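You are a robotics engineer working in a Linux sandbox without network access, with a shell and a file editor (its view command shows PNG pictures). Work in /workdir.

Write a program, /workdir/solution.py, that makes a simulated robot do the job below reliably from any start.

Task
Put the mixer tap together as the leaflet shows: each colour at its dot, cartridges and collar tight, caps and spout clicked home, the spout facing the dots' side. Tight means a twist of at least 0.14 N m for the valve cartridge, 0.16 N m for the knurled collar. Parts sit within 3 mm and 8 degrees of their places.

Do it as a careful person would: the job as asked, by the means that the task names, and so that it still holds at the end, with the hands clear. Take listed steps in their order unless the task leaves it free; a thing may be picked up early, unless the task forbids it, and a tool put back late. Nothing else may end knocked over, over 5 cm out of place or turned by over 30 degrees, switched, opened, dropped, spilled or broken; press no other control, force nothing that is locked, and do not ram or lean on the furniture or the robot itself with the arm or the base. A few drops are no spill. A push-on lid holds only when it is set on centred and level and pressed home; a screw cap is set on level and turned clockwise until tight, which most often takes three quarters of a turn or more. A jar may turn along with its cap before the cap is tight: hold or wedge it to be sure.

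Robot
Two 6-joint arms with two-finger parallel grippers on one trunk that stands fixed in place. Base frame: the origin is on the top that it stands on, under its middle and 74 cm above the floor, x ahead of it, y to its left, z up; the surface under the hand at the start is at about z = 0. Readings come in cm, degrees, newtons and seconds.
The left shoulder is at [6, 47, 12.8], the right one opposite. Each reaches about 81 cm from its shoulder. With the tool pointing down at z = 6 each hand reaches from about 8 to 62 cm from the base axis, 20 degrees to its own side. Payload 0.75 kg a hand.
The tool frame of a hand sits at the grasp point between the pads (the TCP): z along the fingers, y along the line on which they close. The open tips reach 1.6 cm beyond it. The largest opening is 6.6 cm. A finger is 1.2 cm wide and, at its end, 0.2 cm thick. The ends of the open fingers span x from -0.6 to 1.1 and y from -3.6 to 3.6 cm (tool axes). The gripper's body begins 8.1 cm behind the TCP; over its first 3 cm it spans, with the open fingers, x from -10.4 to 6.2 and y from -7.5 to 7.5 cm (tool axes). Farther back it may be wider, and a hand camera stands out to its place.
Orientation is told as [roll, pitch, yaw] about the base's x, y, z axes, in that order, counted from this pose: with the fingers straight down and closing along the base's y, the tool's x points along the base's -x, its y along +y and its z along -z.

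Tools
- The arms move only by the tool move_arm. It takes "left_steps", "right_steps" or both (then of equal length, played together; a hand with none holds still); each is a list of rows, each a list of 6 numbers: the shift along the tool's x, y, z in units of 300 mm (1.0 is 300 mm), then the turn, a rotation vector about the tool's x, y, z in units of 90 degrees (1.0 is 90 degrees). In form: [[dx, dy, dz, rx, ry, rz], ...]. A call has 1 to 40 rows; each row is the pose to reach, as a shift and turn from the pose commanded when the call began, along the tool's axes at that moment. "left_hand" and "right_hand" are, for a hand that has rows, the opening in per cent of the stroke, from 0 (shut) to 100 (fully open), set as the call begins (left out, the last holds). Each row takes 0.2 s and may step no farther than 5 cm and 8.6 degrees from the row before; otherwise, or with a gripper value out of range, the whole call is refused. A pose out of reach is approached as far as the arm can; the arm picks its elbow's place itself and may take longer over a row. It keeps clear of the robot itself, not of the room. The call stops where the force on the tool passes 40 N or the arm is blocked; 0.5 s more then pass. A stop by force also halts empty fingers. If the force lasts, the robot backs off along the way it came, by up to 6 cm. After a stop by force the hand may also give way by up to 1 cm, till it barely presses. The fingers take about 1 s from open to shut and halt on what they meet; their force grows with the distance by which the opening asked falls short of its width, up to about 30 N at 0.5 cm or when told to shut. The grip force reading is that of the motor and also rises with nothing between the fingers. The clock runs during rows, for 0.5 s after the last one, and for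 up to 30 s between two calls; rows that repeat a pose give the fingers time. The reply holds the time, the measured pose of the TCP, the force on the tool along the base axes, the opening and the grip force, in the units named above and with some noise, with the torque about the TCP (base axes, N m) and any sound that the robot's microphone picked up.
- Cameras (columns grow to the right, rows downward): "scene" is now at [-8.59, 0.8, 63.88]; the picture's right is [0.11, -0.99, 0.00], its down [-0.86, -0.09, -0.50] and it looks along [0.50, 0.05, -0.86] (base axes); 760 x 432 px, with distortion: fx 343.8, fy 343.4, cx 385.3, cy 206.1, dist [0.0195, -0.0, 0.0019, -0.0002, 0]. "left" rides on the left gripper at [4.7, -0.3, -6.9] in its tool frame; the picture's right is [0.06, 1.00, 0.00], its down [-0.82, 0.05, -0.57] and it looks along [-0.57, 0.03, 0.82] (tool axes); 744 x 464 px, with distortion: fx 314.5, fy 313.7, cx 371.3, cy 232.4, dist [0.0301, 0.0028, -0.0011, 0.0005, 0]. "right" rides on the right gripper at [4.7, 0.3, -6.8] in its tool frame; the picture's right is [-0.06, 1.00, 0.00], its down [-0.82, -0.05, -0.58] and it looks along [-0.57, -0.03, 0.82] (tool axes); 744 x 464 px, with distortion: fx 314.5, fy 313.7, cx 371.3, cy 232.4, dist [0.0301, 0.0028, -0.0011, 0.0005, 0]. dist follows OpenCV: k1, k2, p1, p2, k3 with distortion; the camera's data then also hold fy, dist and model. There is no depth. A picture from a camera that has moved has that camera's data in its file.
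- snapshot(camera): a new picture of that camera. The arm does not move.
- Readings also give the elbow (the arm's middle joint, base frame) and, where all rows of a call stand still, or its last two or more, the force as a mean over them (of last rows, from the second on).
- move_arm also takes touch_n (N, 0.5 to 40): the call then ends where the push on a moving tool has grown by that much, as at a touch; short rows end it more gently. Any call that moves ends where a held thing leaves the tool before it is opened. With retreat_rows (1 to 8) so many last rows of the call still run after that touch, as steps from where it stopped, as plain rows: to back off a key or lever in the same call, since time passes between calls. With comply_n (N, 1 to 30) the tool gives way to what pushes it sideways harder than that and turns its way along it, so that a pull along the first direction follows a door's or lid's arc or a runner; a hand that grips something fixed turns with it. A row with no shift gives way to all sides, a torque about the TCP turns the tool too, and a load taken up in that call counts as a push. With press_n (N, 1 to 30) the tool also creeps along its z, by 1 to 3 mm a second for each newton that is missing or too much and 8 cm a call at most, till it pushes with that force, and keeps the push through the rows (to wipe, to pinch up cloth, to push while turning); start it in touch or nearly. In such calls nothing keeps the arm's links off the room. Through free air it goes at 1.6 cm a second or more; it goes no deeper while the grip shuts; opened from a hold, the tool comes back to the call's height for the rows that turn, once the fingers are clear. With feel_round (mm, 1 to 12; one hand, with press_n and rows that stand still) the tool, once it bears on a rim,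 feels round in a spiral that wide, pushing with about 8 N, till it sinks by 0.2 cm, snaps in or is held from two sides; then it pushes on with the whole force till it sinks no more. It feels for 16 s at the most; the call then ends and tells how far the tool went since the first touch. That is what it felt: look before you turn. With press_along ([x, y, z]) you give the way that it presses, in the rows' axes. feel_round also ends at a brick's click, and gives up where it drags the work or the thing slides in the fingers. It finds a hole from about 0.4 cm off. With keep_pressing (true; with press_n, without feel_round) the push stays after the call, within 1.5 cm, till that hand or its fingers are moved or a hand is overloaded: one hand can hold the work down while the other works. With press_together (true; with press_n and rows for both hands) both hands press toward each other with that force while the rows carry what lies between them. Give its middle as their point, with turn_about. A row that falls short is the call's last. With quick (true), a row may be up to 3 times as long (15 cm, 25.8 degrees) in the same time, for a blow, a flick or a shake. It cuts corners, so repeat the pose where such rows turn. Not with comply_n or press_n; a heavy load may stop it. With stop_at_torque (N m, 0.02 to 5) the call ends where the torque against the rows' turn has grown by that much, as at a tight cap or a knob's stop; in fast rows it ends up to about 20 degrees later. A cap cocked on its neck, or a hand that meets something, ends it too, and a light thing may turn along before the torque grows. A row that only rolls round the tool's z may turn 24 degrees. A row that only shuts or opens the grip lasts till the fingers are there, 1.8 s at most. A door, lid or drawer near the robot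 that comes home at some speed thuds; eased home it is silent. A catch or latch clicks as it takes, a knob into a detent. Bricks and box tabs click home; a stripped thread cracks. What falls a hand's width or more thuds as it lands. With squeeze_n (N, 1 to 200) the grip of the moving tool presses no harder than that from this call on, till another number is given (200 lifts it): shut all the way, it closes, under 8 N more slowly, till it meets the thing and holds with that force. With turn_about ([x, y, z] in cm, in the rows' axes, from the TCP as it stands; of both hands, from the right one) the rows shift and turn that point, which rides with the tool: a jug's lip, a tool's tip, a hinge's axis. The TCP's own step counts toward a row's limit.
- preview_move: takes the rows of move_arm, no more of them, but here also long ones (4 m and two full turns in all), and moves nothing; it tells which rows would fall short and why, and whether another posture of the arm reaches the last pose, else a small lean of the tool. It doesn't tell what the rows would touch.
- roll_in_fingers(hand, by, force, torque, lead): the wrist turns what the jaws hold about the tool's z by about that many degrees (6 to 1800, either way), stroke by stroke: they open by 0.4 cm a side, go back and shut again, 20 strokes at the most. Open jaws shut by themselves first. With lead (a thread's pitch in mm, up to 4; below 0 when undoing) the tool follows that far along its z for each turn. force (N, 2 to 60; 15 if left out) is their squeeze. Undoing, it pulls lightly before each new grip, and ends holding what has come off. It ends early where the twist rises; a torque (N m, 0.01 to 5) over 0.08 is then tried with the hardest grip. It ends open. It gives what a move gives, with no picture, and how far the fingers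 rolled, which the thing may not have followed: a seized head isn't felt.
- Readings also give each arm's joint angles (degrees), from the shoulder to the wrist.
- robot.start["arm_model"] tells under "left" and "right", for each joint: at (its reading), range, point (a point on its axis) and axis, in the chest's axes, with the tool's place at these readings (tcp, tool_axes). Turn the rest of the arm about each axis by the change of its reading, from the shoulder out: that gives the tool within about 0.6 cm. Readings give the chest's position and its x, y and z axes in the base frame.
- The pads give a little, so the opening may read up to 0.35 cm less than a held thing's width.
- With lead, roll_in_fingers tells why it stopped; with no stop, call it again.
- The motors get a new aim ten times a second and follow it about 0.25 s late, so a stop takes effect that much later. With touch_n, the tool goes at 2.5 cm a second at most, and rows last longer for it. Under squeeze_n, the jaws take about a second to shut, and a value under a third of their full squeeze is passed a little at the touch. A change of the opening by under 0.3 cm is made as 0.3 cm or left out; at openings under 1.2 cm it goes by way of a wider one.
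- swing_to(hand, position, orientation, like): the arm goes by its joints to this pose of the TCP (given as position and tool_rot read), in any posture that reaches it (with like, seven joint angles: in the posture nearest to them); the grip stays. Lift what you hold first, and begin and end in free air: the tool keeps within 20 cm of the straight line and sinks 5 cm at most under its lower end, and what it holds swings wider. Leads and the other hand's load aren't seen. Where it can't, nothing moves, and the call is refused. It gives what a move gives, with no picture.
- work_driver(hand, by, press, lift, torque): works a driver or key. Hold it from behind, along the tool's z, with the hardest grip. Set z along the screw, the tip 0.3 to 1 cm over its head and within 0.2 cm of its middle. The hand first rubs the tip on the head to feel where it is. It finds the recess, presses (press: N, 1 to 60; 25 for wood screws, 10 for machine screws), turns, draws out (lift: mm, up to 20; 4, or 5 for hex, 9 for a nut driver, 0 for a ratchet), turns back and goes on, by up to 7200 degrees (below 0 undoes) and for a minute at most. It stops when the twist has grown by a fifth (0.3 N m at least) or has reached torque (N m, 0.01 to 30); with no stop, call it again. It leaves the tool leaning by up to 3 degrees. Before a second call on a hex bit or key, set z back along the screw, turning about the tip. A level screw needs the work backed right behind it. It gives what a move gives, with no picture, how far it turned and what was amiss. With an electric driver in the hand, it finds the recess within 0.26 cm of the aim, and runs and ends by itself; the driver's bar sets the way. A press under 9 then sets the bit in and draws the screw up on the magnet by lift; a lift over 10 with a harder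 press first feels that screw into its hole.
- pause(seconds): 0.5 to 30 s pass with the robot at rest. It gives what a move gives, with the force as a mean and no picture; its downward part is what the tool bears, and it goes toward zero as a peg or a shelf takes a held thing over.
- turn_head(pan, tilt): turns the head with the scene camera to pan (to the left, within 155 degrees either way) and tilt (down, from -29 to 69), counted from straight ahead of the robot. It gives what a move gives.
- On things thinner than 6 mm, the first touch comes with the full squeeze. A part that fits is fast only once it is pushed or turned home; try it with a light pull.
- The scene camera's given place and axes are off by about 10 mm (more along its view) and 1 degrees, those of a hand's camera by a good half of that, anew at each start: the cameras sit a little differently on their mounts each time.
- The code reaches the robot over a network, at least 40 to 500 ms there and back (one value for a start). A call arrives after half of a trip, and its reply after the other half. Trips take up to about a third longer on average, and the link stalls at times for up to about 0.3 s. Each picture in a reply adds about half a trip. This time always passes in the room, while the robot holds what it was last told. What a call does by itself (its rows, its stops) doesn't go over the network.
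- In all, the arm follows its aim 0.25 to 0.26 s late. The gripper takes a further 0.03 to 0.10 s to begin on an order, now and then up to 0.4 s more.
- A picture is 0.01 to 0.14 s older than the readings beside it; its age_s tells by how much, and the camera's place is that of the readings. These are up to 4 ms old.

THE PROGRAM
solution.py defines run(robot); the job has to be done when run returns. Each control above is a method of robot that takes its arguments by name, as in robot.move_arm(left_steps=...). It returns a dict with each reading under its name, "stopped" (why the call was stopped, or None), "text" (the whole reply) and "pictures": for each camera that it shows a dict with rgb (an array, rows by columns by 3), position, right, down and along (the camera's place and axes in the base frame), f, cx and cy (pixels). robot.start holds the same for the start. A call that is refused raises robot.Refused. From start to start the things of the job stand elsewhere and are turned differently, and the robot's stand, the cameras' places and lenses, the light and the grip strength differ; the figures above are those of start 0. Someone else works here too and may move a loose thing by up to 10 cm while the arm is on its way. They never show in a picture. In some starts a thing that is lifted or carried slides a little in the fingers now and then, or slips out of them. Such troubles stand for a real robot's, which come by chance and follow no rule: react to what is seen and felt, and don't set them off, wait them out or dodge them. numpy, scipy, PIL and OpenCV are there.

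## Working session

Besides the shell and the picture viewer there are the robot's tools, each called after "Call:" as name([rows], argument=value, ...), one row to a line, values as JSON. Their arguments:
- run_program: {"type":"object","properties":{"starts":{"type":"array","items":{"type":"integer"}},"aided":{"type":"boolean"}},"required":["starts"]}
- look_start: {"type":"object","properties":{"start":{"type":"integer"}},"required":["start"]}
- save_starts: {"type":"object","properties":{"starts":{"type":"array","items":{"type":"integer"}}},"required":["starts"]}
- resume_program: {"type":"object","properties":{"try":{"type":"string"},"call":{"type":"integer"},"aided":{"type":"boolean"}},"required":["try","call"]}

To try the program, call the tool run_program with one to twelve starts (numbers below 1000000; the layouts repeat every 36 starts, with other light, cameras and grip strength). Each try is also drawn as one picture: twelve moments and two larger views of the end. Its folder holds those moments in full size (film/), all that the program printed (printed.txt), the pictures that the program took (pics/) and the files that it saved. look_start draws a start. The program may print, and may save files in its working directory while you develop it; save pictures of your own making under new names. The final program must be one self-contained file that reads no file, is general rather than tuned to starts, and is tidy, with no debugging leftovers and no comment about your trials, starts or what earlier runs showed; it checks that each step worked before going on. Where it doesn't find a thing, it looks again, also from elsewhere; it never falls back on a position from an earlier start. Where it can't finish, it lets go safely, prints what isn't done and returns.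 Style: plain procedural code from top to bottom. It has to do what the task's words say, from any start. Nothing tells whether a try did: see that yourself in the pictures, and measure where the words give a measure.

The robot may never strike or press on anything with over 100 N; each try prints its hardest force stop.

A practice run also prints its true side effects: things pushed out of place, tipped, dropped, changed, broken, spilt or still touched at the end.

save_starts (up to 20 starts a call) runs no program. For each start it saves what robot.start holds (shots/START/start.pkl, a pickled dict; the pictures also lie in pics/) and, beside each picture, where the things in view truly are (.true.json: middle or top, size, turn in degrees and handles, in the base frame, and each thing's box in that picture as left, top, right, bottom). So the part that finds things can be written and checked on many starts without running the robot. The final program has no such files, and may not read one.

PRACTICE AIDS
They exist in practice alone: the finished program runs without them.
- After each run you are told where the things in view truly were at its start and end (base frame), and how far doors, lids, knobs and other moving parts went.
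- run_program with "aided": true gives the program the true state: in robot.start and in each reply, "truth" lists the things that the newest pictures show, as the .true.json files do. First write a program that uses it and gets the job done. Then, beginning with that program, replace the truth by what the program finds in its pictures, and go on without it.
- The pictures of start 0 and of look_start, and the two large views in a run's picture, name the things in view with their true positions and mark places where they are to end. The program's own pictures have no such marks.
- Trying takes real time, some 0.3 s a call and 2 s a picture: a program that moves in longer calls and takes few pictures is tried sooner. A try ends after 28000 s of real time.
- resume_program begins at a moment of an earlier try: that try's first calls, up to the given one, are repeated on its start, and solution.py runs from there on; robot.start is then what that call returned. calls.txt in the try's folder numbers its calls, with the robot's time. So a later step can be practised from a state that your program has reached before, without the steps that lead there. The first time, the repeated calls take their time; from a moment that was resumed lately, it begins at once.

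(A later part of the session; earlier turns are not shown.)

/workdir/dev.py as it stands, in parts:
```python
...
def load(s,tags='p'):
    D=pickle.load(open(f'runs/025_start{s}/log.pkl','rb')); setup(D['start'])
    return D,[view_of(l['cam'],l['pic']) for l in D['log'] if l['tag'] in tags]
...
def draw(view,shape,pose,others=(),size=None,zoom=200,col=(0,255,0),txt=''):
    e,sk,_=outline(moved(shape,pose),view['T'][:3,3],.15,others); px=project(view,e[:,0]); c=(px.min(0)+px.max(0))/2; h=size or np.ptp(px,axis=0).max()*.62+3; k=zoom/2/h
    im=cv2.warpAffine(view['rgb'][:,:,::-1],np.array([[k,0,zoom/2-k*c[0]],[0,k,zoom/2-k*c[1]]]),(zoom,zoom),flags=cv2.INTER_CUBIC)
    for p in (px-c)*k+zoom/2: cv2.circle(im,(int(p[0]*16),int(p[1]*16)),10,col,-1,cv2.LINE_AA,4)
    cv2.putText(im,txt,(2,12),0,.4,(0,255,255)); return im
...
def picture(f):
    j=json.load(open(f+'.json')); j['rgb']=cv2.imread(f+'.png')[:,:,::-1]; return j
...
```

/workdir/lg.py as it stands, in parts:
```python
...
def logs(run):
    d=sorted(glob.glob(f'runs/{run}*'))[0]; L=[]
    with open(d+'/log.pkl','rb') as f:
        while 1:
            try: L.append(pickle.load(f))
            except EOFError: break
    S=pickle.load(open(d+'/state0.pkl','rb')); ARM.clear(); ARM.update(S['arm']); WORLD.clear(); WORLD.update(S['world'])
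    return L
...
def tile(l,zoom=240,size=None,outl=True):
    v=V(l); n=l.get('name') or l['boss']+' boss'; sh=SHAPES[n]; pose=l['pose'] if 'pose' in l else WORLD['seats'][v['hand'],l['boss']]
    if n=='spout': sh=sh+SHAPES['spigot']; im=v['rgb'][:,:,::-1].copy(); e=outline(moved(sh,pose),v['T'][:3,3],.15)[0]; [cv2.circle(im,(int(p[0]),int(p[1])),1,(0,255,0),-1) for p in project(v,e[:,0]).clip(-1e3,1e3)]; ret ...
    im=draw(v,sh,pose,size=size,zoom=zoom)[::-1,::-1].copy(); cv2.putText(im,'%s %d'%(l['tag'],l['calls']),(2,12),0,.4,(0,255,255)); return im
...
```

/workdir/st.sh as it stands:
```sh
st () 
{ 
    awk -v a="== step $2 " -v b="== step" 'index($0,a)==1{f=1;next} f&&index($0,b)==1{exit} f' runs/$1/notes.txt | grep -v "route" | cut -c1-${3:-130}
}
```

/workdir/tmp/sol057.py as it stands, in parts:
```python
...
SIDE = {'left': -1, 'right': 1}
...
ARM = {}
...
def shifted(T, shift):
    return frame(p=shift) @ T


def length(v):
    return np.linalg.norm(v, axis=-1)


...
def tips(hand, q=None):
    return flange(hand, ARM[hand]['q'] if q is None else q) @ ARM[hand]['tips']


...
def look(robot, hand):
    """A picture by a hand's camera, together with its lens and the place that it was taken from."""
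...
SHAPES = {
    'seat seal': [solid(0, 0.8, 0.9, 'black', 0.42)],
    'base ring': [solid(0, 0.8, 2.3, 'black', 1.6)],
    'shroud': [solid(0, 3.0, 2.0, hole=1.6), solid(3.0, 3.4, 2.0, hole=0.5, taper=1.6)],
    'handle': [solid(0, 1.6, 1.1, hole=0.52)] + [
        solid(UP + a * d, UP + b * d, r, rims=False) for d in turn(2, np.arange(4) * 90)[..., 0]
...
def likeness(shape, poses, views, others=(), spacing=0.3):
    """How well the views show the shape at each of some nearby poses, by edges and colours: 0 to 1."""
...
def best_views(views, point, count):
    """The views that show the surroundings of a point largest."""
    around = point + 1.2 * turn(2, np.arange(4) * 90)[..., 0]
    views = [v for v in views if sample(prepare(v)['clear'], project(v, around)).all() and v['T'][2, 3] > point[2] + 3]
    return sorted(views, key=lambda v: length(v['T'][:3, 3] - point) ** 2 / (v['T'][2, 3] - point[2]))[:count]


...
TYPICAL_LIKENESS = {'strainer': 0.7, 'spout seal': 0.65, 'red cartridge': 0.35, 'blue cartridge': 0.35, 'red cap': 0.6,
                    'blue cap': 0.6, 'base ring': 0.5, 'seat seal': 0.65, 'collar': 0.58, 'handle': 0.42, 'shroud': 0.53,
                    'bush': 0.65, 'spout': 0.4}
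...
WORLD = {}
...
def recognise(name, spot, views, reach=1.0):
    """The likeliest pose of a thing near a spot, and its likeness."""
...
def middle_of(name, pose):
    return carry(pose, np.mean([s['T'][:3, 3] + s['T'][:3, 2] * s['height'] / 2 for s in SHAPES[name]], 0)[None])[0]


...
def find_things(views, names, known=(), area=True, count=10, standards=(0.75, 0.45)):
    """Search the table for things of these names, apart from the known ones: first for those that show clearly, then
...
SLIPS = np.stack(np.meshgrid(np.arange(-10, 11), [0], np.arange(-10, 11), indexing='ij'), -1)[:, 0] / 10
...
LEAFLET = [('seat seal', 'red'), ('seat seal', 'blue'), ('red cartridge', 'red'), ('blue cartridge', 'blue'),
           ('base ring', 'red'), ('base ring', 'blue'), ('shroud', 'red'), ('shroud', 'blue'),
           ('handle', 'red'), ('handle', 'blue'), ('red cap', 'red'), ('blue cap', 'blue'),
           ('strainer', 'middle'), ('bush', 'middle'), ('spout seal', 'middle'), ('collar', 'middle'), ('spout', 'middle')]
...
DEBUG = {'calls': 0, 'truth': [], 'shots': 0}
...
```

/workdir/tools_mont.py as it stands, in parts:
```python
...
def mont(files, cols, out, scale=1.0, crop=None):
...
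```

```bash
cd /workdir; sed -n 50,80p dev.py; cat src/b_calib.py
```

```text
    class R:
        def snapshot(s,camera): return {'pictures':{camera:picture(d+'/pics/'+s.f)}}
    r=R(); V=[]
    for f in fs: r.f=f; V.append(look(r,f.split('_')[1]))
    return V


# ---------------------------------------------------------------- cameras

FOCAL = 314
FINGER_EDGES = np.array([[[0.87, 0.155, 1.67], [1.52, 1.62, -1.6]],
                         [[0.87, -0.01, 1.67], [-0.12, -0.015, 1.66]],
                         [[-0.12, -0.015, 1.66], [-1.32, 0.32, -1.6]]])


def stated_pose(picture):
    U, _, V = np.linalg.svd(np.array([picture['right'], picture['down'], picture['along']]).T)
    return frame(U @ V, picture['position'])


def look(robot, hand):
    """A picture by a hand's camera, together with its lens and the place that it was taken from."""
    arm, picture = ARM[hand], robot.snapshot(camera=hand)['pictures'][hand]
    arm['q'] = inverse(hand, stated_pose(picture) @ np.linalg.inv(arm['stated mount']))
    return {'hand': hand, 'q': arm['q'], 'width': arm['width'], 'T': flange(hand, arm['q']) @ arm['mount'],
            'rgb': np.ascontiguousarray(picture['rgb']), 'focal': np.array([picture['f'], picture.get('fy', picture['f'])]),
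            'centre': np.array([picture['cx'], picture['cy']]), 'dist': np.array(picture.get('dist', [0] * 5), float)}


def project(view, points, T=None):
    T = view['T'] if T is None else T
    P = (points - T[:3, 3]) @ T[:3, :3]
    u = np.clip(P[..., :2] / np.maximum(P[..., 2:], 0.1), -3, 3)
    k1, k2, p1, p2 = view['dist'][:4]
    r = (u ** 2).sum(-1, keepdims=True)
    u = u * (1 + k1 * r + k2 * r * r + 2 * (u * [p2, p1]).sum(-1, keepdims=True)) + r * [p2, p1]
    return u * view['focal'] + view['centre']


def undistort(view, pixels):
    K = np.c_[np.r_[np.diag(view['focal']), [[0, 0]]], np.r_[view['centre'], 1]]
    return cv2.undistortPoints(np.array(pixels, float).reshape(-1, 1, 2), K, view['dist']).reshape(-1, 2)


def sample(image, pixels):
    flat = pixels.reshape(-1, 2)
    grid = np.zeros((len(flat) // 256 + 1, 256, 2), np.float32)
    grid.reshape(-1, 2)[:len(flat)] = flat
    values = cv2.remap(image, grid, None, cv2.INTER_NEAREST if image.dtype == np.uint8 else cv2.INTER_LINEAR)
    return values.reshape((-1,) + image.shape[2:])[:len(flat)].reshape(pixels.shape[:-1] + image.shape[2:])


def finger_edges(width, shares):
    """Points on the edges of both fingers that a hand camera sees in outline: finger, edge, point, xyz."""
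    points = FINGER_EDGES[:, None, 0] + np.array(shares)[:, None] * (FINGER_EDGES[:, None, 1] - FINGER_EDGES[:, None, 0])
    return np.array([(points + [0, width / 2, 0]) * [1, side, 1] for side in (-1, 1)])


def clear_pixels(view, margin=4):
    """1 where the picture shows something other than the camera's own fingers."""
    mask = np.ones(view['rgb'].shape[:2], np.uint8)
    for outer, _, inner in project(view, finger_edges(view['width'], [0, 1]), ARM[view['hand']]['mount']):
        beyond = [edge[0] + 1500 * (edge[1] - edge[0]) / length(edge[1] - edge[0]) for edge in (inner, outer)]
        cv2.fillPoly(mask, [np.array([outer[0], inner[0]] + beyond, np.int32)], 0)
    return cv2.erode(mask, np.ones((2 * margin + 1, 2 * margin + 1), np.uint8))


def sight_fingers(hand, views):
    """Find how the camera sits on the hand from the outline of the open fingers."""
    view, stated = views[0], ARM[hand]['stated mount']
    mean = np.mean([np.log(v['rgb'].mean(2) + 20) for v in views], 0).astype(np.float32)
    shares = np.linspace(0.1, 0.9, 14)
    points = finger_edges(FULL_OPENING, shares)
    along = project(view, finger_edges(FULL_OPENING, shares + 0.01), stated) - project(view, points, stated)
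    outward = along[..., ::-1] * [1, -1] / length(along)[..., None] * np.outer([1, -1], [-1, 1, 1])[..., None, None]
    points, outward = points.reshape(-1, 3), outward.reshape(-1, 2)
    shifts = np.stack(np.meshgrid(*[np.arange(-1.6, 1.61, 0.1)] * 2, np.arange(-3.6, 3.61, 0.3)), -1).reshape(-1, 3)
    shifts = shifts @ stated[:3, :3].T
    pixels = project(view, points - shifts[:, None], stated)
    soft = cv2.GaussianBlur(mean, (0, 0), 3)
    contrast = np.minimum(sample(soft, pixels - 5 * outward), sample(soft, pixels + 5 * outward)) > 0
    contrast = contrast * np.clip(sample(soft, pixels + 5 * outward) - sample(soft, pixels - 5 * outward), -1, 1)
    x = np.r_[shifts[contrast.sum(1).argmax()], 0, 0, 0]
    soft = np.exp(cv2.GaussianBlur(mean, (0, 0), 1))
    for reach in (12, 6, 3):
        pixels, steps = project(view, points, stated_with(hand, x)), np.arange(-reach, reach + 0.01, 0.1)
        rise = cv2.GaussianBlur(np.gradient(sample(soft, pixels[:, None] + steps[:, None] * outward[:, None]), axis=1), (0, 0), 5, sigmaY=0.01)
        edge = pixels + steps[rise.argmax(1), None] * outward

        def misfit(x, edge=edge):
            return ((project(view, points, stated_with(hand, x)) - edge) * outward).sum(1)
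        x = least_squares(lambda x: np.r_[misfit(x), x / [3, 3, 3, 1, 1, 1]], x, loss='cauchy', f_scale=reach / 6).x
    good = np.abs(misfit(x)) < 0.8
    ARM[hand].update({'errors': np.r_[np.zeros(12), x], 'mount': stated_with(hand, x), 'finger misfit': lambda x: misfit(x)[good]})


def stated_with(hand, x):
    stated = ARM[hand]['stated mount']
    return frame(twist(x)[:3, :3] @ stated[:3, :3], stated[:3, 3] + x[:3])


def match_features(views):
    """Features seen in three views or more: a row for each sighting, with view, feature and direction."""
    sift, spots, looks = cv2.SIFT_create(1800, contrastThreshold=0.008, edgeThreshold=8, enable_precise_upscale=True), [], []
    for view in views:
        keys, words = sift.detectAndCompute(cv2.cvtColor(view['rgb'], cv2.COLOR_RGB2GRAY), clear_pixels(view, 9))
        spots.append(undistort(view, [key.pt for key in keys]))
        looks.append(np.sqrt(words / np.maximum(words.sum(1, keepdims=True), 1)))
    first, links = np.cumsum([0] + [len(s) for s in spots]), []
    for i in range(len(views)):
        for j in range(i):
            alike = looks[i] @ looks[j].T
            a, b = np.arange(len(alike)), alike.argmax(1)
            best, mutual = alike[a, b], alike.max(0)[b]
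            alike[a, b] = 0
            keep = (best >= mutual) & (1 - best < 0.52 * (1 - alike.max(1)))
            a, b = a[keep], b[keep]
            if len(a) >= 15:
                fits = cv2.findEssentialMat(spots[i][a], spots[j][b], np.eye(3), cv2.RANSAC, 0.999, 1 / FOCAL, 300)[1]
                if fits is not None and fits.sum() >= 15:
                    links.append(np.c_[first[i] + a, first[j] + b][fits[:, 0] > 0])
    links = np.concatenate(links)
    feature = connected_components(coo_matrix((np.ones(len(links)), links.T), (first[-1],) * 2), directed=False)[1]
    seen_in = np.repeat(np.arange(len(views)), np.diff(first))
    sightings = np.bincount(feature)
    distinct = np.bincount(np.unique(np.c_[feature, seen_in], axis=0)[:, 0])
    keep = ((sightings >= 3) & (sightings == distinct))[feature]
    return np.c_[seen_in, feature, np.concatenate(spots)][keep]


def camera_poses(views, x):
    """Where the views were taken, given the errors x: for each arm those of its base, its joints and its camera."""
    poses, q = np.zeros((len(views), 4, 4)), np.array([view['q'] for view in views])
    for hand, part in zip(SIDE, x.reshape(2, 18)):
        ARM[hand].update(errors=part, base=frame(p=shoulder(hand)) @ twist(part[:6]) @ frame(p=-shoulder(hand)),
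                         offset=part[6:12], mount=stated_with(hand, part[12:]))
        own = [view['hand'] == hand for view in views]
        poses[own] = flange(hand, q[own]) @ ARM[hand]['mount']
    return poses


def adjust(views, sightings, heights):
    """Bundle adjustment of both arms' errors. Some features lie at known heights.
    Returns the places of the features that were found well."""
    seen_in, directions = sightings[:, 0].astype(int), sightings[:, 2:]
    names, feature = np.unique(sightings[:, 1], return_inverse=True)
    known, level = np.isin(names, list(heights)), np.array([heights.get(name, 0.0) for name in names])
    spread = np.tile([.3, .3, .5, .5, .5, .5, .01, 1, 1, 3, 2, 4, 3, 3, 3, .7, .7, .7], 2)

    def prior(x):
        return np.r_[x / spread, ARM['left']['finger misfit'](x[12:18]) / 0.4, ARM['right']['finger misfit'](x[30:]) / 0.4]
    x = np.r_[ARM['left']['errors'], ARM['right']['errors']]
    T, points = camera_poses(views, x)[seen_in], np.zeros((len(names), 3))
    rays = np.einsum('nij,nj->ni', T[:, :3, :3], np.c_[directions, np.ones(len(T))])
    points[feature] = T[:, :3, 3] + rays * (T[:, 2, 3] / np.maximum(-rays[:, 2], 0.2))[:, None]
    gather = coo_matrix((np.ones(len(T)), (feature, np.arange(len(T))))).tocsr()
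    for step in range(36):
        scale, nudges = max(30 * 0.8 ** step, 0.5), x + np.eye(len(x)) * 1e-4
        moved = np.array([camera_poses(views, nudge) for nudge in nudges])
        T = camera_poses(views, x)
        turns = Rotation.from_matrix((moved[..., :3, :3] @ np.swapaxes(T[:, :3, :3], 1, 2)).reshape(-1, 3, 3)).as_rotvec()
        motion = np.concatenate([moved[..., :3, 3] - T[:, :3, 3], turns.reshape(len(x), -1, 3)], -1).transpose(1, 2, 0) / 1e-4
        R, sight = T[seen_in, :3, :3], points[feature] - T[seen_in, :3, 3]
        P = np.einsum('nji,nj->ni', R, sight)
        depth = np.maximum(P[:, 2:], 3)
        miss = FOCAL * (P[:, :2] / depth - directions)
        weight = 2.5 / np.sqrt(1 + (length(miss) / (scale + known[feature])) ** 2)
        by_point = np.concatenate([np.broadcast_to(np.eye(2), (len(P), 2, 2)), -(P[:, :2] / depth)[..., None]], 2)
        by_point = by_point * (FOCAL * weight / depth[:, 0])[:, None, None] @ np.swapaxes(R, 1, 2)
        by_x = np.concatenate([-by_point, np.cross(by_point, sight[:, None])], 2) @ motion[seen_in]
        miss = miss * weight[:, None]
        V, W, g = [(gather @ (np.swapaxes(by_point, 1, 2) @ M).reshape(len(P), -1)).reshape(len(names), 3, -1)
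                   for M in (by_point, by_x, miss[..., None])]
        above = points[:, 2] - level
        firmness = known * 100 / (scale ** 2 + (3 * above) ** 2)
        V[:, 2, 2] += firmness
        g[:, 2, 0] += firmness * above
        V = np.linalg.inv(V + 0.02 * np.eye(3))
        A = np.r_[by_x.reshape(-1, len(x)), (np.array([prior(nudge) for nudge in nudges]) - prior(x)).T / 1e-4]
        Y, W = (V @ W).reshape(-1, len(x)), W.reshape(-1, len(x))
        change = np.linalg.solve(A.T @ A - W.T @ Y, Y.T @ g.ravel() - A.T @ np.r_[miss.ravel(), prior(x)])
        points -= np.clip((V @ g)[..., 0] + (Y @ change).reshape(-1, 3), -8, 8)
        x = x + change
    for view, T in zip(views, camera_poses(views, x)):
        view['T'] = T
    DEBUG.update(x=x, error=length(miss) / weight, seen_in=seen_in, known=known[feature], points=points, above=above[known])  # DEBUG
    return points[(gather @ (length(miss) / weight > 1.5) == 0) & (np.trace(V, axis1=1, axis2=2) < 0.5)]
```

```bash
cd /workdir; cat > t44.py <<'E'
from lg import *
from multiprocessing import Pool
def survey_views(run):
    d='runs/'+run; S=pickle.load(open(d+'/state0.pkl','rb')); ARM.clear(); WORLD.clear(); ARM.update(S['arm']); WORLD.update(S['world'])
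    for h in SIDE: ARM[h]['width']=6.6
    fs=sorted((f[:-4] for f in os.listdir(d+'/pics') if f.endswith('png') and not f.startswith('000')),key=lambda f:int(f.split('_')[0]))[:26]
    class R:
        def snapshot(s,camera): return {'pictures':{camera:picture(d+'/pics/'+s.f)}}
    r=R(); V=[]
    for f in fs: r.f=f; V.append(look(r,f.split('_')[1]))
    return V
def job(run):
    try: V=survey_views(run)
    except Exception as e: return run+' '+str(e)
    found=find_things(V,[n for n,_ in LEAFLET]); out=[]
    for p,s,n in sorted(DEBUG['tries'],key=lambda t:-t[1]/TYPICAL_LIKENESS[t[2]]):
        m=middle_of(n,p)
        near=[t for t in found if length((m-middle_of(t['name'],t['pose']))[:2])<2.2]
        if near: continue
        out.append('%s %.2f t%d %s v%d'%(n,s/TYPICAL_LIKENESS[n],np.degrees(np.arccos(np.clip(p[2,2],-1,1))),m[:2].round(),len(best_views(V,m*[1,1,0],9))))
        if len(out)==2: break
    low=min(found,key=lambda t:t['score'])
    return '%s n%d low %s %.2f minviews %d| %s'%(run,len(found),low['name'],low['score'],min(len(best_views(V,t['pose'][:3,3]*[1,1,0],9)) for t in found),' | '.join(out))
if __name__=='__main__':
    runs=[d[5:] for p in sys.argv[1:] for d in sorted(glob.glob('runs/'+p+'*'))]
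    for r in Pool(8).map(job,runs,1): print(r)
E
nproc; time python3 t44.py 056 057 047; python3 - <<'E'
from t44 import *
V=survey_views('057_start127'); ims=[]
for t in WORLD['things']:
    if t['name']=='shroud':
        for v in best_views(V,t['pose'][:3,3]*[1,1,0],4): ims.append(draw(v,SHAPES['shroud'],t['pose'],size=70,zoom=240))
for v in best_views(V,np.array([19.2,11,0]),4): ims.append(draw(v,SHAPES['shroud'],recognise('shroud',np.array([19.2,11,0]),V)[0],size=70,zoom=240))
print(recognise('shroud',np.array([19.2,11,0]),V)[1]/.53)
mont(ims,6,'tmp/m.png',1)
E
```

```text
2
Still running in the background as job /tmp/bash_jobs.1000/d94107c03461 (pid 13955).
```

View /workdir/tmp/m.png

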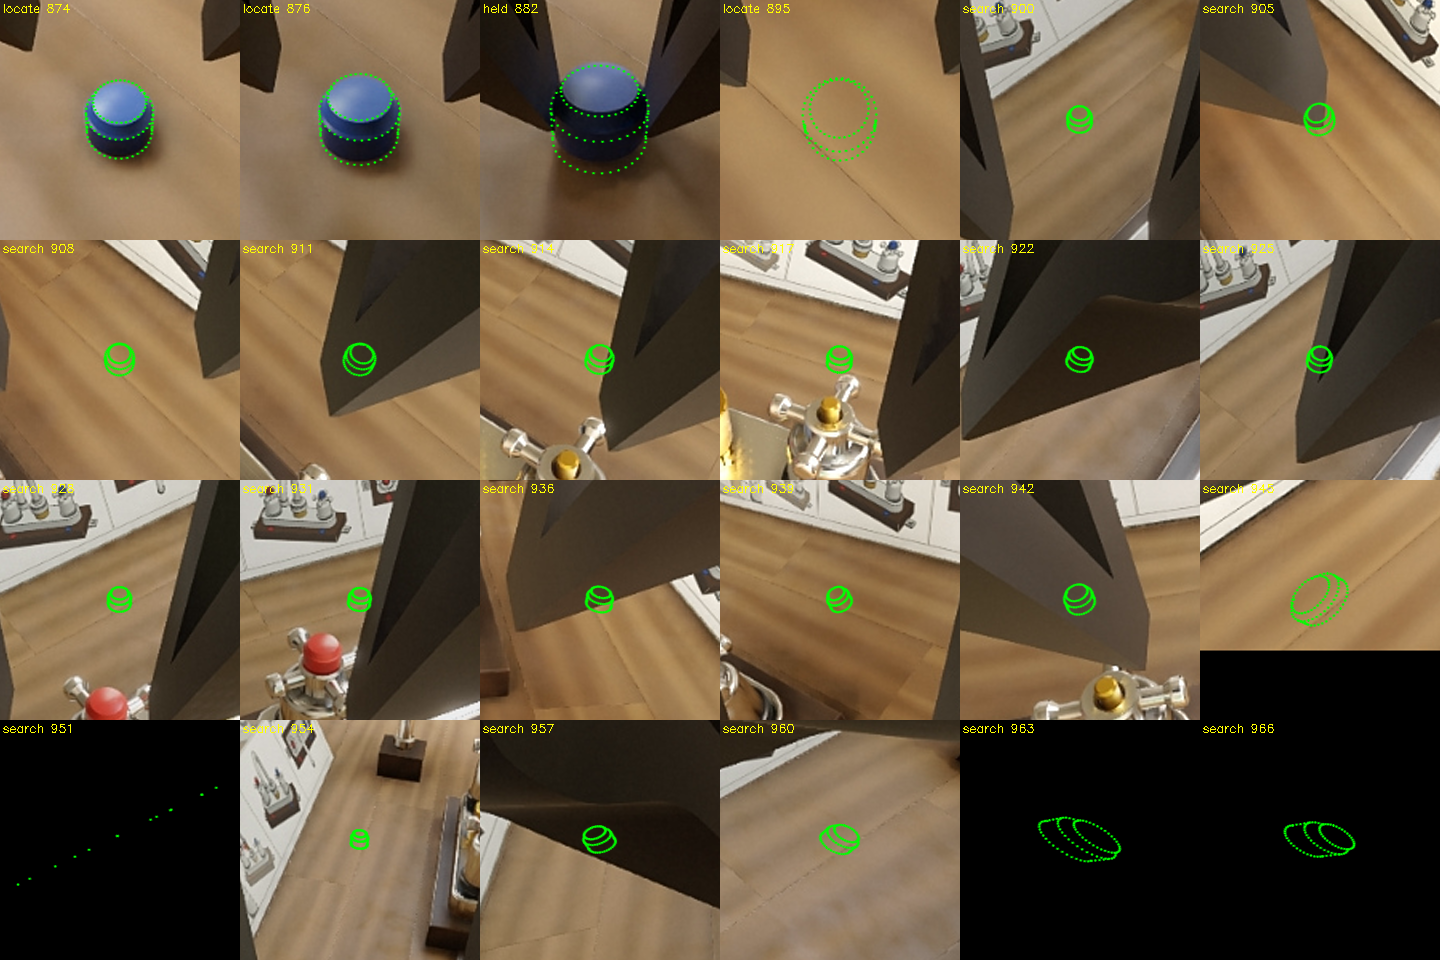

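```bash
cat /tmp/bash_jobs.1000/d94107c03461/stdout /tmp/bash_jobs.1000/d94107c03461/stderr | cut -c1-150
```

```text
2
056_start113 n17 low collar 0.78 minviews 4| spout 0.65 t2 [42. -5.] v9 | shroud 0.48 t90 [ 8. 70.] v1
056_start114 n17 low spout seal 0.52 minviews 5| spout 0.75 t3 [ 49. -22.] v9 | spout 0.65 t2 [33.  8.] v8
056_start115 n17 low base ring 0.64 minviews 3| shroud 0.53 t90 [26. 10.] v8 | blue cap 0.51 t0 [25. -9.] v7
056_start116 n17 low base ring 0.80 minviews 6| shroud 0.90 t90 [35. 16.] v9 | spout 0.59 t3 [36. 15.] v9
056_start117 n17 low bush 0.86 minviews 4| shroud 0.69 t90 [ -0. -40.] v3 | shroud 0.67 t90 [35. 14.] v9
056_start118 n17 low shroud 0.97 minviews 5| shroud 0.71 t90 [35. 14.] v9 | shroud 0.59 t90 [35. 14.] v9
056_start119 n17 low base ring 0.83 minviews 3| shroud 0.71 t90 [35. 15.] v9 | spout 0.49 t3 [34. 17.] v9
056_start120 n17 low strainer 0.85 minviews 4| blue cap 0.55 t0 [26. -9.] v7 | shroud 0.54 t90 [39. 10.] v9
056_start121 n17 low spout seal 0.87 minviews 4| shroud 0.66 t90 [ 43. -20.] v8 | shroud 0.60 t90 [44. 32.] v9
056_start122 n17 low blue cap 0.95 minviews 4| shroud 0.52 t90 [22. 10.] v7 | shroud 0.51 t90 [27. 28.] v5
056_start123 n17 low bush 0.66 minviews 4| shroud 0.64 t90 [11. 56.] v2 | shroud 0.51 t90 [35. 14.] v9
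056_start124 n17 low handle 0.77 minviews 4| shroud 0.54 t90 [ 45. -18.] v9 | shroud 0.54 t90 [55. 23.] v8
057_start125 n17 low shroud 0.93 minviews 5| shroud 0.51 t90 [29. 20.] v8 | spout 0.49 t3 [51. 22.] v8
057_start126 n17 low handle 0.97 minviews 5| shroud 0.65 t90 [35. 15.] v9 | spout 0.54 t2 [32.  9.] v8
057_start127 n17 low seat seal 0.98 minviews 1| shroud 1.07 t0 [19. 11.] v9 | shroud 1.05 t0 [19. 11.] v9
057_start128 n17 low seat seal 0.60 minviews 5| shroud 0.64 t90 [ 44. -13.] v9 | red cap 0.58 t0 [31. 16.] v7
057_start129 n17 low shroud 0.77 minviews 3| collar 0.53 t0 [44. 45.] v6 | shroud 0.53 t90 [55. 47.] v8
057_start130 n17 low handle 0.93 minviews 5| spout 0.78 t2 [ 44. -14.] v9 | shroud 0.68 t90 [10. 62.] v2
057_start131 n17 low bush 1.00 minviews 5| collar 0.51 t0 [34. 26.] v9 | shroud 0.50 t90 [43. 19.] v9
057_start132 n17 low seat seal 0.83 minviews 3| shroud 0.69 t90 [35. 15.] v9 | shroud 0.68 t90 [35. 15.] v9
057_start133 n17 low base ring 0.73 minviews 4| spout 0.63 t2 [26.  5.] v9 | blue cap 0.56 t0 [26. -9.] v8
057_start134 n17 low seat seal 0.75 minviews 4| shroud 0.54 t90 [ 40. -13.] v9 | shroud 0.54 t90 [ 40. -13.] v9
057_start135 n16 low shroud 0.91 minviews 4| blue cap 0.53 t0 [26. -9.] v7 | shroud 0.52 t90 [26. 10.] v9
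057_start136 n17 low seat seal 0.61 minviews 3| shroud 0.69 t179 [24. 46.] v5 | shroud 0.62 t179 [24. 46.] v5
047_start20 n17 low seat seal 0.63 minviews 5| shroud 0.54 t90 [ 44. -13.] v9 | shroud 0.46 t90 [ 43. -13.] v9
047_start21 n17 low shroud 0.89 minviews 2| collar 0.64 t0 [44. 45.] v6 | handle 0.56 t0 [45. 45.] v6
047_start22 n17 low shroud 0.93 minviews 5| shroud 0.65 t90 [38. 31.] v8 | shroud 0.61 t90 [29. 20.] v7
047_start23 n17 low seat seal 0.85 minviews 5| shroud 0.57 t90 [ 34. -18.] v8 | shroud 0.52 t90 [26. 15.] v6
047_start24 n17 low seat seal 0.89 minviews 4| shroud 0.70 t90 [35. 15.] v9 | shroud 0.63 t90 [35. 15.] v9
047_start25 n17 low base ring 0.84 minviews 4| spout 0.95 t3 [25.  5.] v9 | blue cap 0.55 t0 [26. -9.] v8
047_start26 n17 low seat seal 0.87 minviews 5| spout 0.53 t3 [26. 15.] v7 | collar 0.50 t0 [40. 30.] v8
047_start27 n16 low strainer 0.75 minviews 4| spout 0.70 t3 [25.  4.] v9 | shroud 0.63 t90 [ 9. 71.] v3
047_start28 n17 low seat seal 0.67 minviews 2| shroud 0.64 t179 [24. 46.] v4 | shroud 0.64 t90 [39. -9.] v9
047_start29 n17 low shroud 0.70 minviews 6| shroud 0.61 t90 [35. 16.] v9 | shroud 0.61 t90 [35. 16.] v9
047_start30 n17 low strainer 0.88 minviews 3| shroud 0.60 t90 [30. 13.] v6 | shroud 0.55 t90 [35. 16.] v9
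047_start31 n17 low shroud 0.98 minviews 6| shroud 0.60 t90 [32.  9.] v7 | shroud 0.56 t90 [37.  9.] v9
1.072555541922773

real	11m7.419s
user	21m35.506s
sys	0m7.662s
```

View /workdir/tmp/m.png

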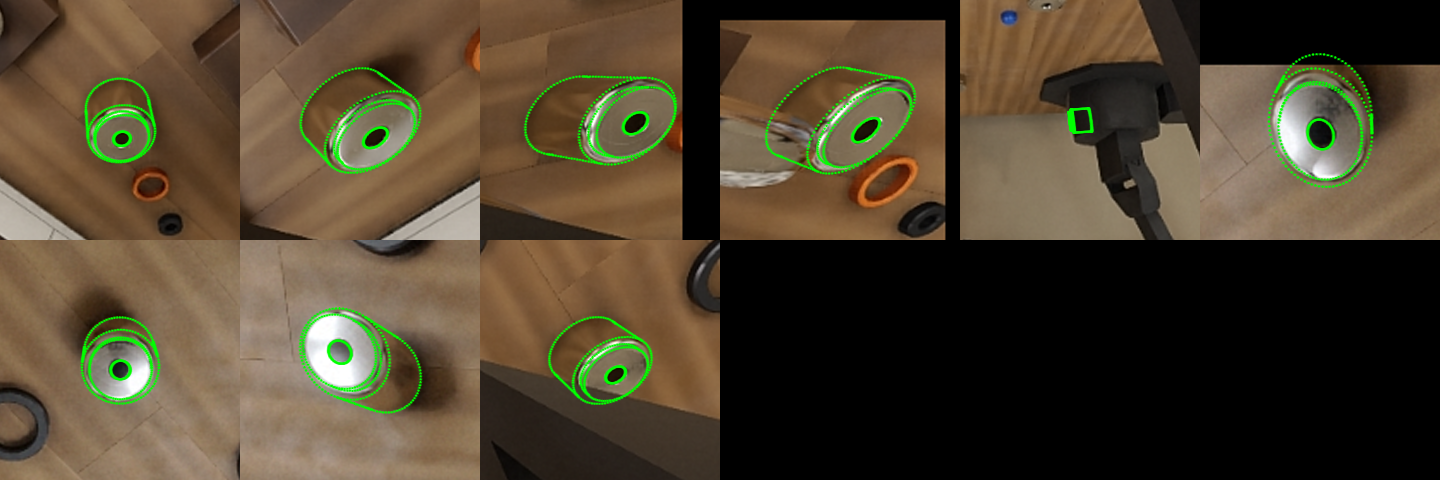

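```bash
cd /workdir; . ./st.sh; st 057_start132 1 150; echo; st 057_start127 1 150; echo; st 057_start128 1 150 | head -12; python3 - <<'E'
from lg import *
L=logs('057_start129')
M=pickle.load(open('runs/057_start129/moves.pkl','rb'))
print(WORLD['seats']['left','blue'][:3,3], WORLD['tap'][:3,3])
for m in M:
    if 155<m[-1]<168: print(m[-1],tips(m[0],m[2])[:3,3].round(2),tips(m[0],m[4])[:3,3].round(2),m[3],m[2].round())
E
grep -h "seat left\|felt" runs/057_start129/notes.txt; python3 lg.py 057_start129 "n=='seat seal' and c>120" 12
```

```text
seat seal blue right [44.84 -2.12] cost 0.4 head 45 pitch -10 w 1.8 
  locate [-0.03 -0.09  0.  ] 0.73
  locate [-0.02 -0.02  0.  ] 0.74
  at [-0.01 -0.02 -0.09]
  shut 1.59
  DROPPED seat seal [44.74 -2.21  1.58] 0.0 143
STOP right ["right joints allow a turn about the tool's z of: [170.0, -180.0]", 'stopped in row 4 (right hand): the held thing left the tool; the comm
  found again [0.08 0.18 0.  ]
seat seal blue right [44.82 -2.04] cost 0.4 head 45 pitch -10 w 1.8 
  locate [ 0.07 -0.09  0.  ] 0.76
  locate [-0.04 -0.02  0.  ] 0.75
  at [-0.09 -0.03  0.  ]
  shut 1.68
  in hand [0. 0. 0.] 1.00 w 1.68 
  down 5.98 [0. 0.] [-0.04 -0.03 -0.02] [-0.08 -0.04  0.1 ] [-1.2 -2.9 -1.3] 0.1
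  last 
  placed 
  tamp [0.05 0.04 0.17] [ 1.5  0.  -0.5] 0.0 0.17 0.17 0.17
  in place 0.57 caught 0.29 [ 0.08 -0.2   0.84] 

seat seal blue right [47.76  1.98] cost 4.4 head 45 pitch -20 w 1.8 ('relay', array([ 34.8, -20. ,   0. ]))
  locate [-0.1   0.03  0.  ] 0.78
  locate [ 0.02 -0.02  0.  ] 0.77
  at [ 0.02 -0.01 -0.01]
  shut 1.36
  DROPPED seat seal [47.69  1.92  2.9 ] 0.0 139
  found again [0.15 0.16 0.  ]
seat seal blue right [47.84  2.08] cost 4.4 head 45 pitch -20 w 1.8 ('relay', array([ 34.8, -20. ,   0. ]))
  locate [-0.09 -0.06  0.  ] 0.78
  locate [0.02 0.02 0.  ] 0.75
  at [-0.04 -0.02 -0.02]
  shut 1.63
  in hand [0. 0. 0.] 0.85 w 1.63 
seat seal blue right [ 34.8 -20. ] cost 0.0 head 45 pitch 0 w 1.8 
  locate [0.16 0.05 0.  ] 0.81
  locate [0.03 0.02 0.  ] 0.78
  at [-0.07 -0.02  0.09]
  shut 1.63
  in hand [0. 0. 0.] 1.03 w 1.63 
  down 6.07 [0. 0.] [ 0.   -0.03  0.15] [ 0.01 -0.   -0.  ] [ 2.4  1.  -0.8] 0.23 -0.0
  last 
  placed 
  tamp [0.04 0.06 0.16] [ 0.7  0.1 -0.6] 0.0 0.32 0.27 0.16
  in place 0.36 caught 0.34 [0.   0.   1.25] 

seat seal blue right [49.24 -8.46] cost 2.9 head 90 pitch 0 w 1.8 
  locate [ 0.   -0.09  0.  ] 0.83
  locate [ 0.   -0.06  0.  ] 0.83
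  at [-0.01  0.04 -0.1 ]
  shut 0.0
  FAILED [49.24 -8.4   0.75] 
seat seal blue right [49.24 -8.61] cost 5.8 head -165 pitch 0 w 1.8 
  locate [0.1 0.2 0. ] 0.80
  locate [0.01 0.02 0.  ] 0.68
  at [ 0.05  0.04 -0.05]
  shut 0.0
  FAILED [49.64 -8.44  0.77] 
[34.46 15.52 -0.11] [34.34 23.04  0.  ]
157 [19.44 -0.58  9.  ] [19.43 -0.61  8.9 ] [ 0. -1. -1. -1.  1.  1.] [71. 32. 67.  8. 83. 65.]
158 [34.45 15.53  9.  ] [34.58 15.47  8.99] [-1. -1.  1. -1.  1. -1.] [49. 23. 82. -1. 84. -1.]
159 [34.44 15.52  8.15] [34.42 15.41  8.22] [ 1.  1.  1.  0. -1. -1.] [49. 24. 83. -1. 82. -1.]
160 [34.45 15.53  7.95] [34.5  15.45  8.15] [ 0.  0.  1. -1. -1.  0.] [49. 24. 83. -1. 82. -1.]
162 [34.43 15.51  7.05] [34.43 15.57  7.  ] [ 0.  1.  1.  0. -1.  0.] [49. 24. 84. -1. 80. -1.]
163 [34.46 15.54  6.33] [34.38 15.57  6.22] [ 0.  1.  1.  0. -1.  0.] [49. 25. 85. -1. 79. -1.]
166 [34.8  15.22  9.18] [35.01 14.97 10.08] [ 0. -1. -1.  0.  1.  0.] [49. 24. 80. -1. 84. -1.]
seat left red [0.1 0.  0. ] 0.80
  felt -0.07 0.6 [-5.7  3.4  9.6]
seat left middle [ 0.09 -0.02  0.  ] 0.64
  felt -0.08 0.6 [-5.9  4.7  6.6]
seat left blue [ 0.07 -0.05  0.  ] 0.58
  felt -0.11 0.6 [-4.2  4.3  6.1]
```

View /workdir/tmp/m.png

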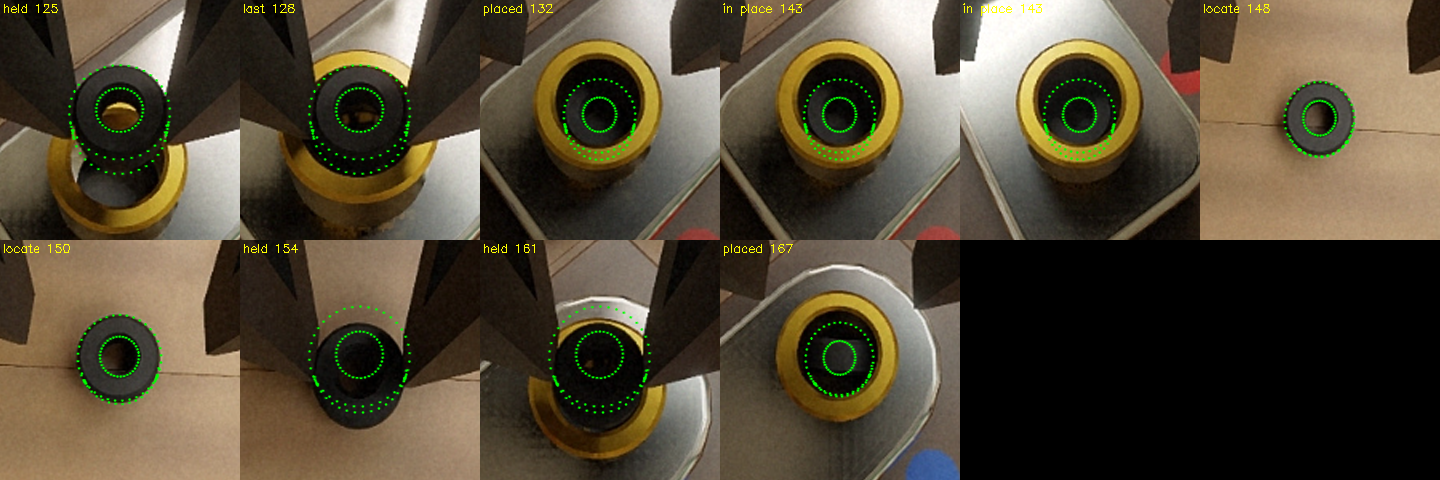

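```bash
cd /workdir; cat > t45.py <<'E'
from lg import *
rows=[];ims=[]
for d in sorted(glob.glob('runs/05[267]*')):
    L=logs(d[5:])
    for i,l in enumerate(L):
        if l['tag']=='held' and l['name']=='seat seal' and L[i-1]['tag']=='locate':
            v=V(l); T=l['tips']; held=np.linalg.inv(T)@l['pose']
            sc=likeness(SHAPES['seat seal'],T@shifted(held,SLIPS.reshape(-1,3)),[v],(),.15)
            b=SLIPS.reshape(-1,3)[sc.argmax()]
            rows.append((v['width'],d[-3:],l['calls'],b,sc.max(),sc[len(sc)//2],T[2,3],np.degrees(np.arccos(-T[2,2])),tile(l,160,85)))
rows.sort(key=lambda r:r[5]/r[4])
for r in rows[:24]: print('%.2f'%r[0],r[1],r[2],r[3],'%.2f %.2f z%.2f p%.0f'%r[4:8])
print(len(rows),np.percentile([r[0] for r in rows],[5,25,50,75,95]),np.mean([r[3] for r in rows],0),np.std([r[3] for r in rows],0))
mont([r[-1] for r in rows[:18]]+[r[-1] for r in rows[-9:]],9,'tmp/m.png',1)
E
python3 t45.py
```

```text
1.62 129 154 [0.2 0.  0.4] 0.55 0.05 z0.46 p10
1.59 132 142 [-0.4  0.   0.6] 0.60 0.13 z0.69 p10
1.68 132 177 [-0.3  0.   0.4] 0.58 0.14 z0.41 p10
1.72 124 154 [-0.3  0.   0.4] 0.64 0.24 z0.38 p0
1.72 123 97 [-0.3  0.   0.4] 0.48 0.19 z0.46 p0
1.63 127 194 [-0.1  0.   0.4] 0.67 0.29 z0.35 p0
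1.69 t29 131 [-0.1  0.   0.5] 0.61 0.28 z0.37 p0
1.71 119 145 [-0.1  0.   0.4] 0.56 0.26 z0.44 p10
1.69 118 97 [-0.4  0.   0. ] 0.41 0.19 z0.85 p0
1.65 113 94 [-0.3  0.   0.3] 0.54 0.26 z0.33 p0
1.65 122 118 [-0.4  0.   0.5] 0.57 0.28 z0.39 p0
1.65 116 167 [-0.3  0.   0.4] 0.36 0.19 z0.40 p0
1.72 130 139 [-0.1  0.   0.4] 0.63 0.34 z0.60 p10
1.69 115 170 [-0.1  0.   0.1] 0.59 0.32 z0.65 p0
1.70 113 180 [-0.2  0.   0.2] 0.50 0.27 z0.40 p0
1.65 135 245 [-0.3  0.   0.3] 0.44 0.26 z0.52 p11
1.71 114 136 [0.1 0.  0. ] 0.56 0.33 z0.52 p20
1.64 t22 102 [-0.4  0.   0.6] 0.49 0.30 z0.41 p1
1.69 t22 137 [0.  0.  0.2] 0.55 0.33 z0.52 p10
1.71 128 186 [-0.2  0.   0.3] 0.60 0.38 z0.64 p0
1.71 120 106 [-0.2  0.   0.5] 0.72 0.46 z0.48 p10
1.66 rt4 88 [-0.5  0.   1. ] 0.52 0.35 z0.44 p0
1.68 136 132 [-0.3  0.   0.4] 0.53 0.36 z0.59 p0
1.68 rt4 139 [-0.1  0.  -0.1] 0.59 0.41 z0.47 p10
70 [1.62 1.65 1.69 1.71 1.72] [-0.19  0.    0.37] [0.14 0.   0.21]
```

View /workdir/tmp/m.png

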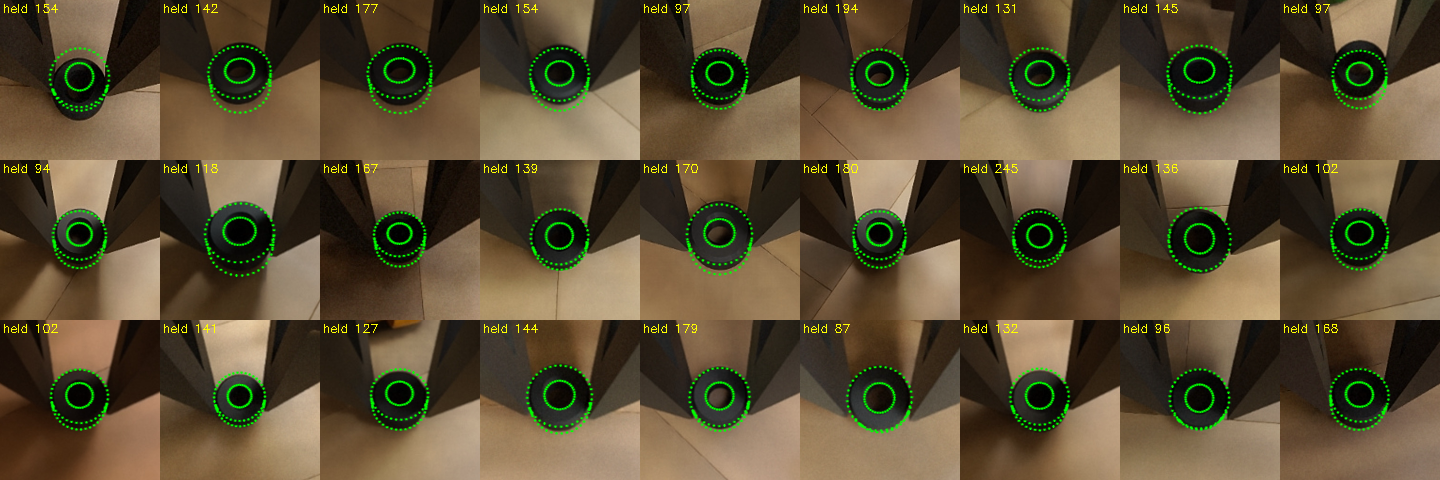

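```bash
cd /workdir; cat > t46.py <<'E'
from lg import *
rows=[]
for d in sorted(glob.glob('runs/05[67]*')):
    L=logs(d[5:]); M=pickle.load(open(d+'/moves.pkl','rb'))
    for i,l in enumerate(L):
        if l['tag']=='held' and L[i-1]['tag']=='locate':
            ms=[m for m in M if m[-1]<l['calls']]
            m=ms[-1]
            if l['calls']-m[-1]!=2: continue
            h=m[0]; q=l['view']['q']
            rows.append((l['name'],d[-3:],l['calls'],h,(tips(h,q)-tips(h,m[4]))[:3,3],q-m[4],m[4]-m[2],m[3],m[2],m[2]-m[1],m[5]))
pickle.dump(rows,open('tmp/creep.pkl','wb'))
E
python3 t46.py; python3 - <<'E'
import pickle,numpy as np
np.set_printoptions(precision=2,suppress=True,linewidth=200)
R=pickle.load(open('/workdir/tmp/creep.pkl','rb')); print(len(R))
for n in sorted({r[0] for r in R}):
    D=np.array([r[4] for r in R if r[0]==n]); print('%-15s'%n,len(D),'dz',np.percentile(D[:,2],[0,5,50,95,100]),'xy',np.percentile(np.linalg.norm(D[:,:2],axis=1),[50,95,100]))
for r in sorted(R,key=lambda r:-abs(r[4][2]))[:22]: print('%-12s'%r[0][:12],r[1],r[3][0],'%.2f'%r[4][2],'creep',r[5][:5],'err',r[6][:5],'way',r[7][:5].astype(int),'q',r[8][1:3].round(),'mv',r[9][1:3],r[10])
E
```

```text
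561
base ring       56 dz [-0.05 -0.05  0.02  0.07  0.28] xy [0.09 0.15 0.22]
blue cap        37 dz [-0.05 -0.04  0.02  0.11  0.15] xy [0.1  0.19 0.33]
blue cartridge  53 dz [-0.12 -0.05  0.02  0.12  0.26] xy [0.11 0.2  0.22]
bush            36 dz [-0.06 -0.03  0.02  0.15  0.22] xy [0.1  0.17 0.26]
collar          18 dz [-0.04 -0.02  0.01  0.04  0.05] xy [0.08 0.12 0.14]
handle          54 dz [-0.08 -0.02  0.07  0.21  0.33] xy [0.08 0.2  0.21]
red cap         42 dz [-0.05 -0.02  0.01  0.09  0.16] xy [0.1  0.19 0.23]
red cartridge   55 dz [-0.23 -0.08  0.01  0.06  0.36] xy [0.1  0.21 0.28]
seat seal       57 dz [-0.08 -0.03  0.03  0.12  0.44] xy [0.08 0.17 0.19]
shroud          53 dz [-0.09 -0.05  0.02  0.08  0.29] xy [0.07 0.18 0.3 ]
spout           51 dz [-0.14 -0.05  0.01  0.07  0.18] xy [0.08 0.17 0.28]
spout seal      22 dz [-0.37 -0.07  0.03  0.18  0.25] xy [0.08 0.2  0.22]
strainer        27 dz [-0.13 -0.03  0.01  0.05  0.07] xy [0.08 0.15 0.19]
seat seal    118 l 0.44 creep [ 0.03 -0.08 -0.69  0.03  0.38] err [ 0.01 -0.04  0.08 -0.1   0.15] way [ 0  0  1  0 -1] q [54. 43.] mv [0.   1.45] 3
spout seal   120 r -0.37 creep [-0.13 -0.18  1.07  0.16 -0.76] err [-0.01 -0.01 -0.   -0.01 -0.06] way [ 0  0 -1  0  1] q [48. 55.] mv [ 0.   -0.34] 1
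red cartridg 115 r 0.36 creep [-0.12  0.47 -1.64 -0.35  1.12] err [ 0.    0.04 -0.02  0.31 -0.03] way [ 0  1 -1  1 -1] q [61. 35.] mv [ 1.59 -1.41] 3
handle       134 l 0.33 creep [ 0.05 -0.3  -0.14  0.06  0.41] err [-0.08 -0.01  0.07  0.13 -0.05] way [ 0  0 -1 -1  1] q [34. 79.] mv [ 0.   -0.55] 2
shroud       122 l 0.29 creep [-0.   -0.36  0.13  0.2   0.19] err [ 0.02  0.    0.03 -0.11  0.12] way [ 0  1  1  0 -1] q [53. 43.] mv [0.44 0.44] 3
handle       124 r 0.29 creep [-0.   -0.35 -0.06 -0.02 -0.07] err [ 0.02  0.03  0.09 -0.   -0.04] way [ 0  1  1 -1 -1] q [ 16. 110.] mv [1.02 0.1 ] 3
base ring    130 r 0.28 creep [-0.17 -0.23 -0.07  0.06  0.25] err [ 0.01  0.08 -0.15 -0.15  0.21] way [ 0  1  0  1 -1] q [51. 52.] mv [0.94 0.  ] 3
seat seal    127 r 0.26 creep [ 0.    0.05 -0.56 -0.06  0.33] err [ 0.01 -0.   -0.01 -0.05  0.09] way [ 0  1 -1  0 -1] q [54. 45.] mv [ 1.01 -0.65] 3
blue cartrid 135 r 0.26 creep [ 0.02  0.33 -1.14 -0.    0.78] err [-0.01 -0.03  0.03  0.   -0.01] way [ 0  0  1 -1 -1] q [54. 42.] mv [0.   1.07] 2
spout seal   120 r 0.25 creep [-0.13 -0.15 -0.2   0.22  0.2 ] err [ 0.   -0.11  0.35 -0.03 -0.38] way [ 0 -1  1  1 -1] q [48. 54.] mv [-0.3   0.11] 1
red cartridg 127 l -0.23 creep [-0.03  0.07  0.31 -0.06 -0.57] err [-0.02  0.11 -0.24 -0.03  0.27] way [ 0  1  1  1 -1] q [49. 51.] mv [0.28 0.6 ] 2
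bush         128 r 0.22 creep [-0.02  0.04 -0.5  -0.08  0.62] err [ 0.01  0.01 -0.03 -0.01 -0.03] way [ 0  0 -1  0  1] q [52. 52.] mv [ 0.   -0.49] 1
handle       125 r 0.21 creep [ 0.07 -0.69  0.05  0.04  0.15] err [-0.07  0.32 -0.1   0.01  0.05] way [ 0  1  1  0 -1] q [-15. 149.] mv [1.12 0.66] 3
handle       117 l 0.21 creep [ 0.05 -0.29 -0.   -0.04  0.06] err [-0.03 -0.05  0.02  0.05  0.04] way [ 0  0 -1  0  1] q [ 20. 103.] mv [ 0.   -0.31] 1
handle       128 l 0.19 creep [ 0.06 -0.37  0.12 -0.22  0.23] err [-0.   -0.09  0.03  0.22 -0.27] way [ 0  0 -1 -1  1] q [ 14. 113.] mv [ 0.   -0.33] 1
bush         131 l 0.19 creep [-0.13  0.12 -0.59  0.09  0.1 ] err [ 0.03 -0.    0.08 -0.    0.12] way [ 0  1  1 -1 -1] q [45. 60.] mv [0.53 0.42] 3
handle       117 r 0.19 creep [-0.2  -0.24 -0.05  0.11  0.16] err [-0.01 -0.14  0.13  0.04 -0.07] way [ 0  1  1  0 -1] q [ 18. 107.] mv [0.6  0.61] 3
spout seal   128 l 0.19 creep [ 0.03 -0.24  0.09 -0.05 -0.36] err [-0.   -0.07  0.31  0.16 -0.02] way [ 0  1  1  1 -1] q [51. 48.] mv [0.41 0.53] 3
handle       121 l 0.18 creep [-0.09 -0.17 -0.13  0.03  0.27] err [ 0.01  0.07 -0.1  -0.22 -0.08] way [ 0  1  1 -1 -1] q [ 21. 102.] mv [0.49 0.62] 3
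handle       113 l 0.18 creep [-0.05 -0.97  1.59 -0.25 -0.95] err [-0.01  0.12 -0.13  0.1   0.31] way [ 0  1  1 -1 -1] q [54. 43.] mv [0.48 0.09] 2
spout        121 r 0.18 creep [ 0.01 -0.12 -0.14 -0.    0.29] err [-0.01  0.    0.06  0.02 -0.09] way [ 0  0  1  0 -1] q [30. 52.] mv [0.   0.37] 1
red cap      126 r 0.16 creep [-0.02 -0.05 -0.3   0.24  0.04] err [ 0.03 -0.01  0.07 -0.1   0.04] way [ 0  1  1  0 -1] q [ 21. 104.] mv [0.57 0.63] 3
```

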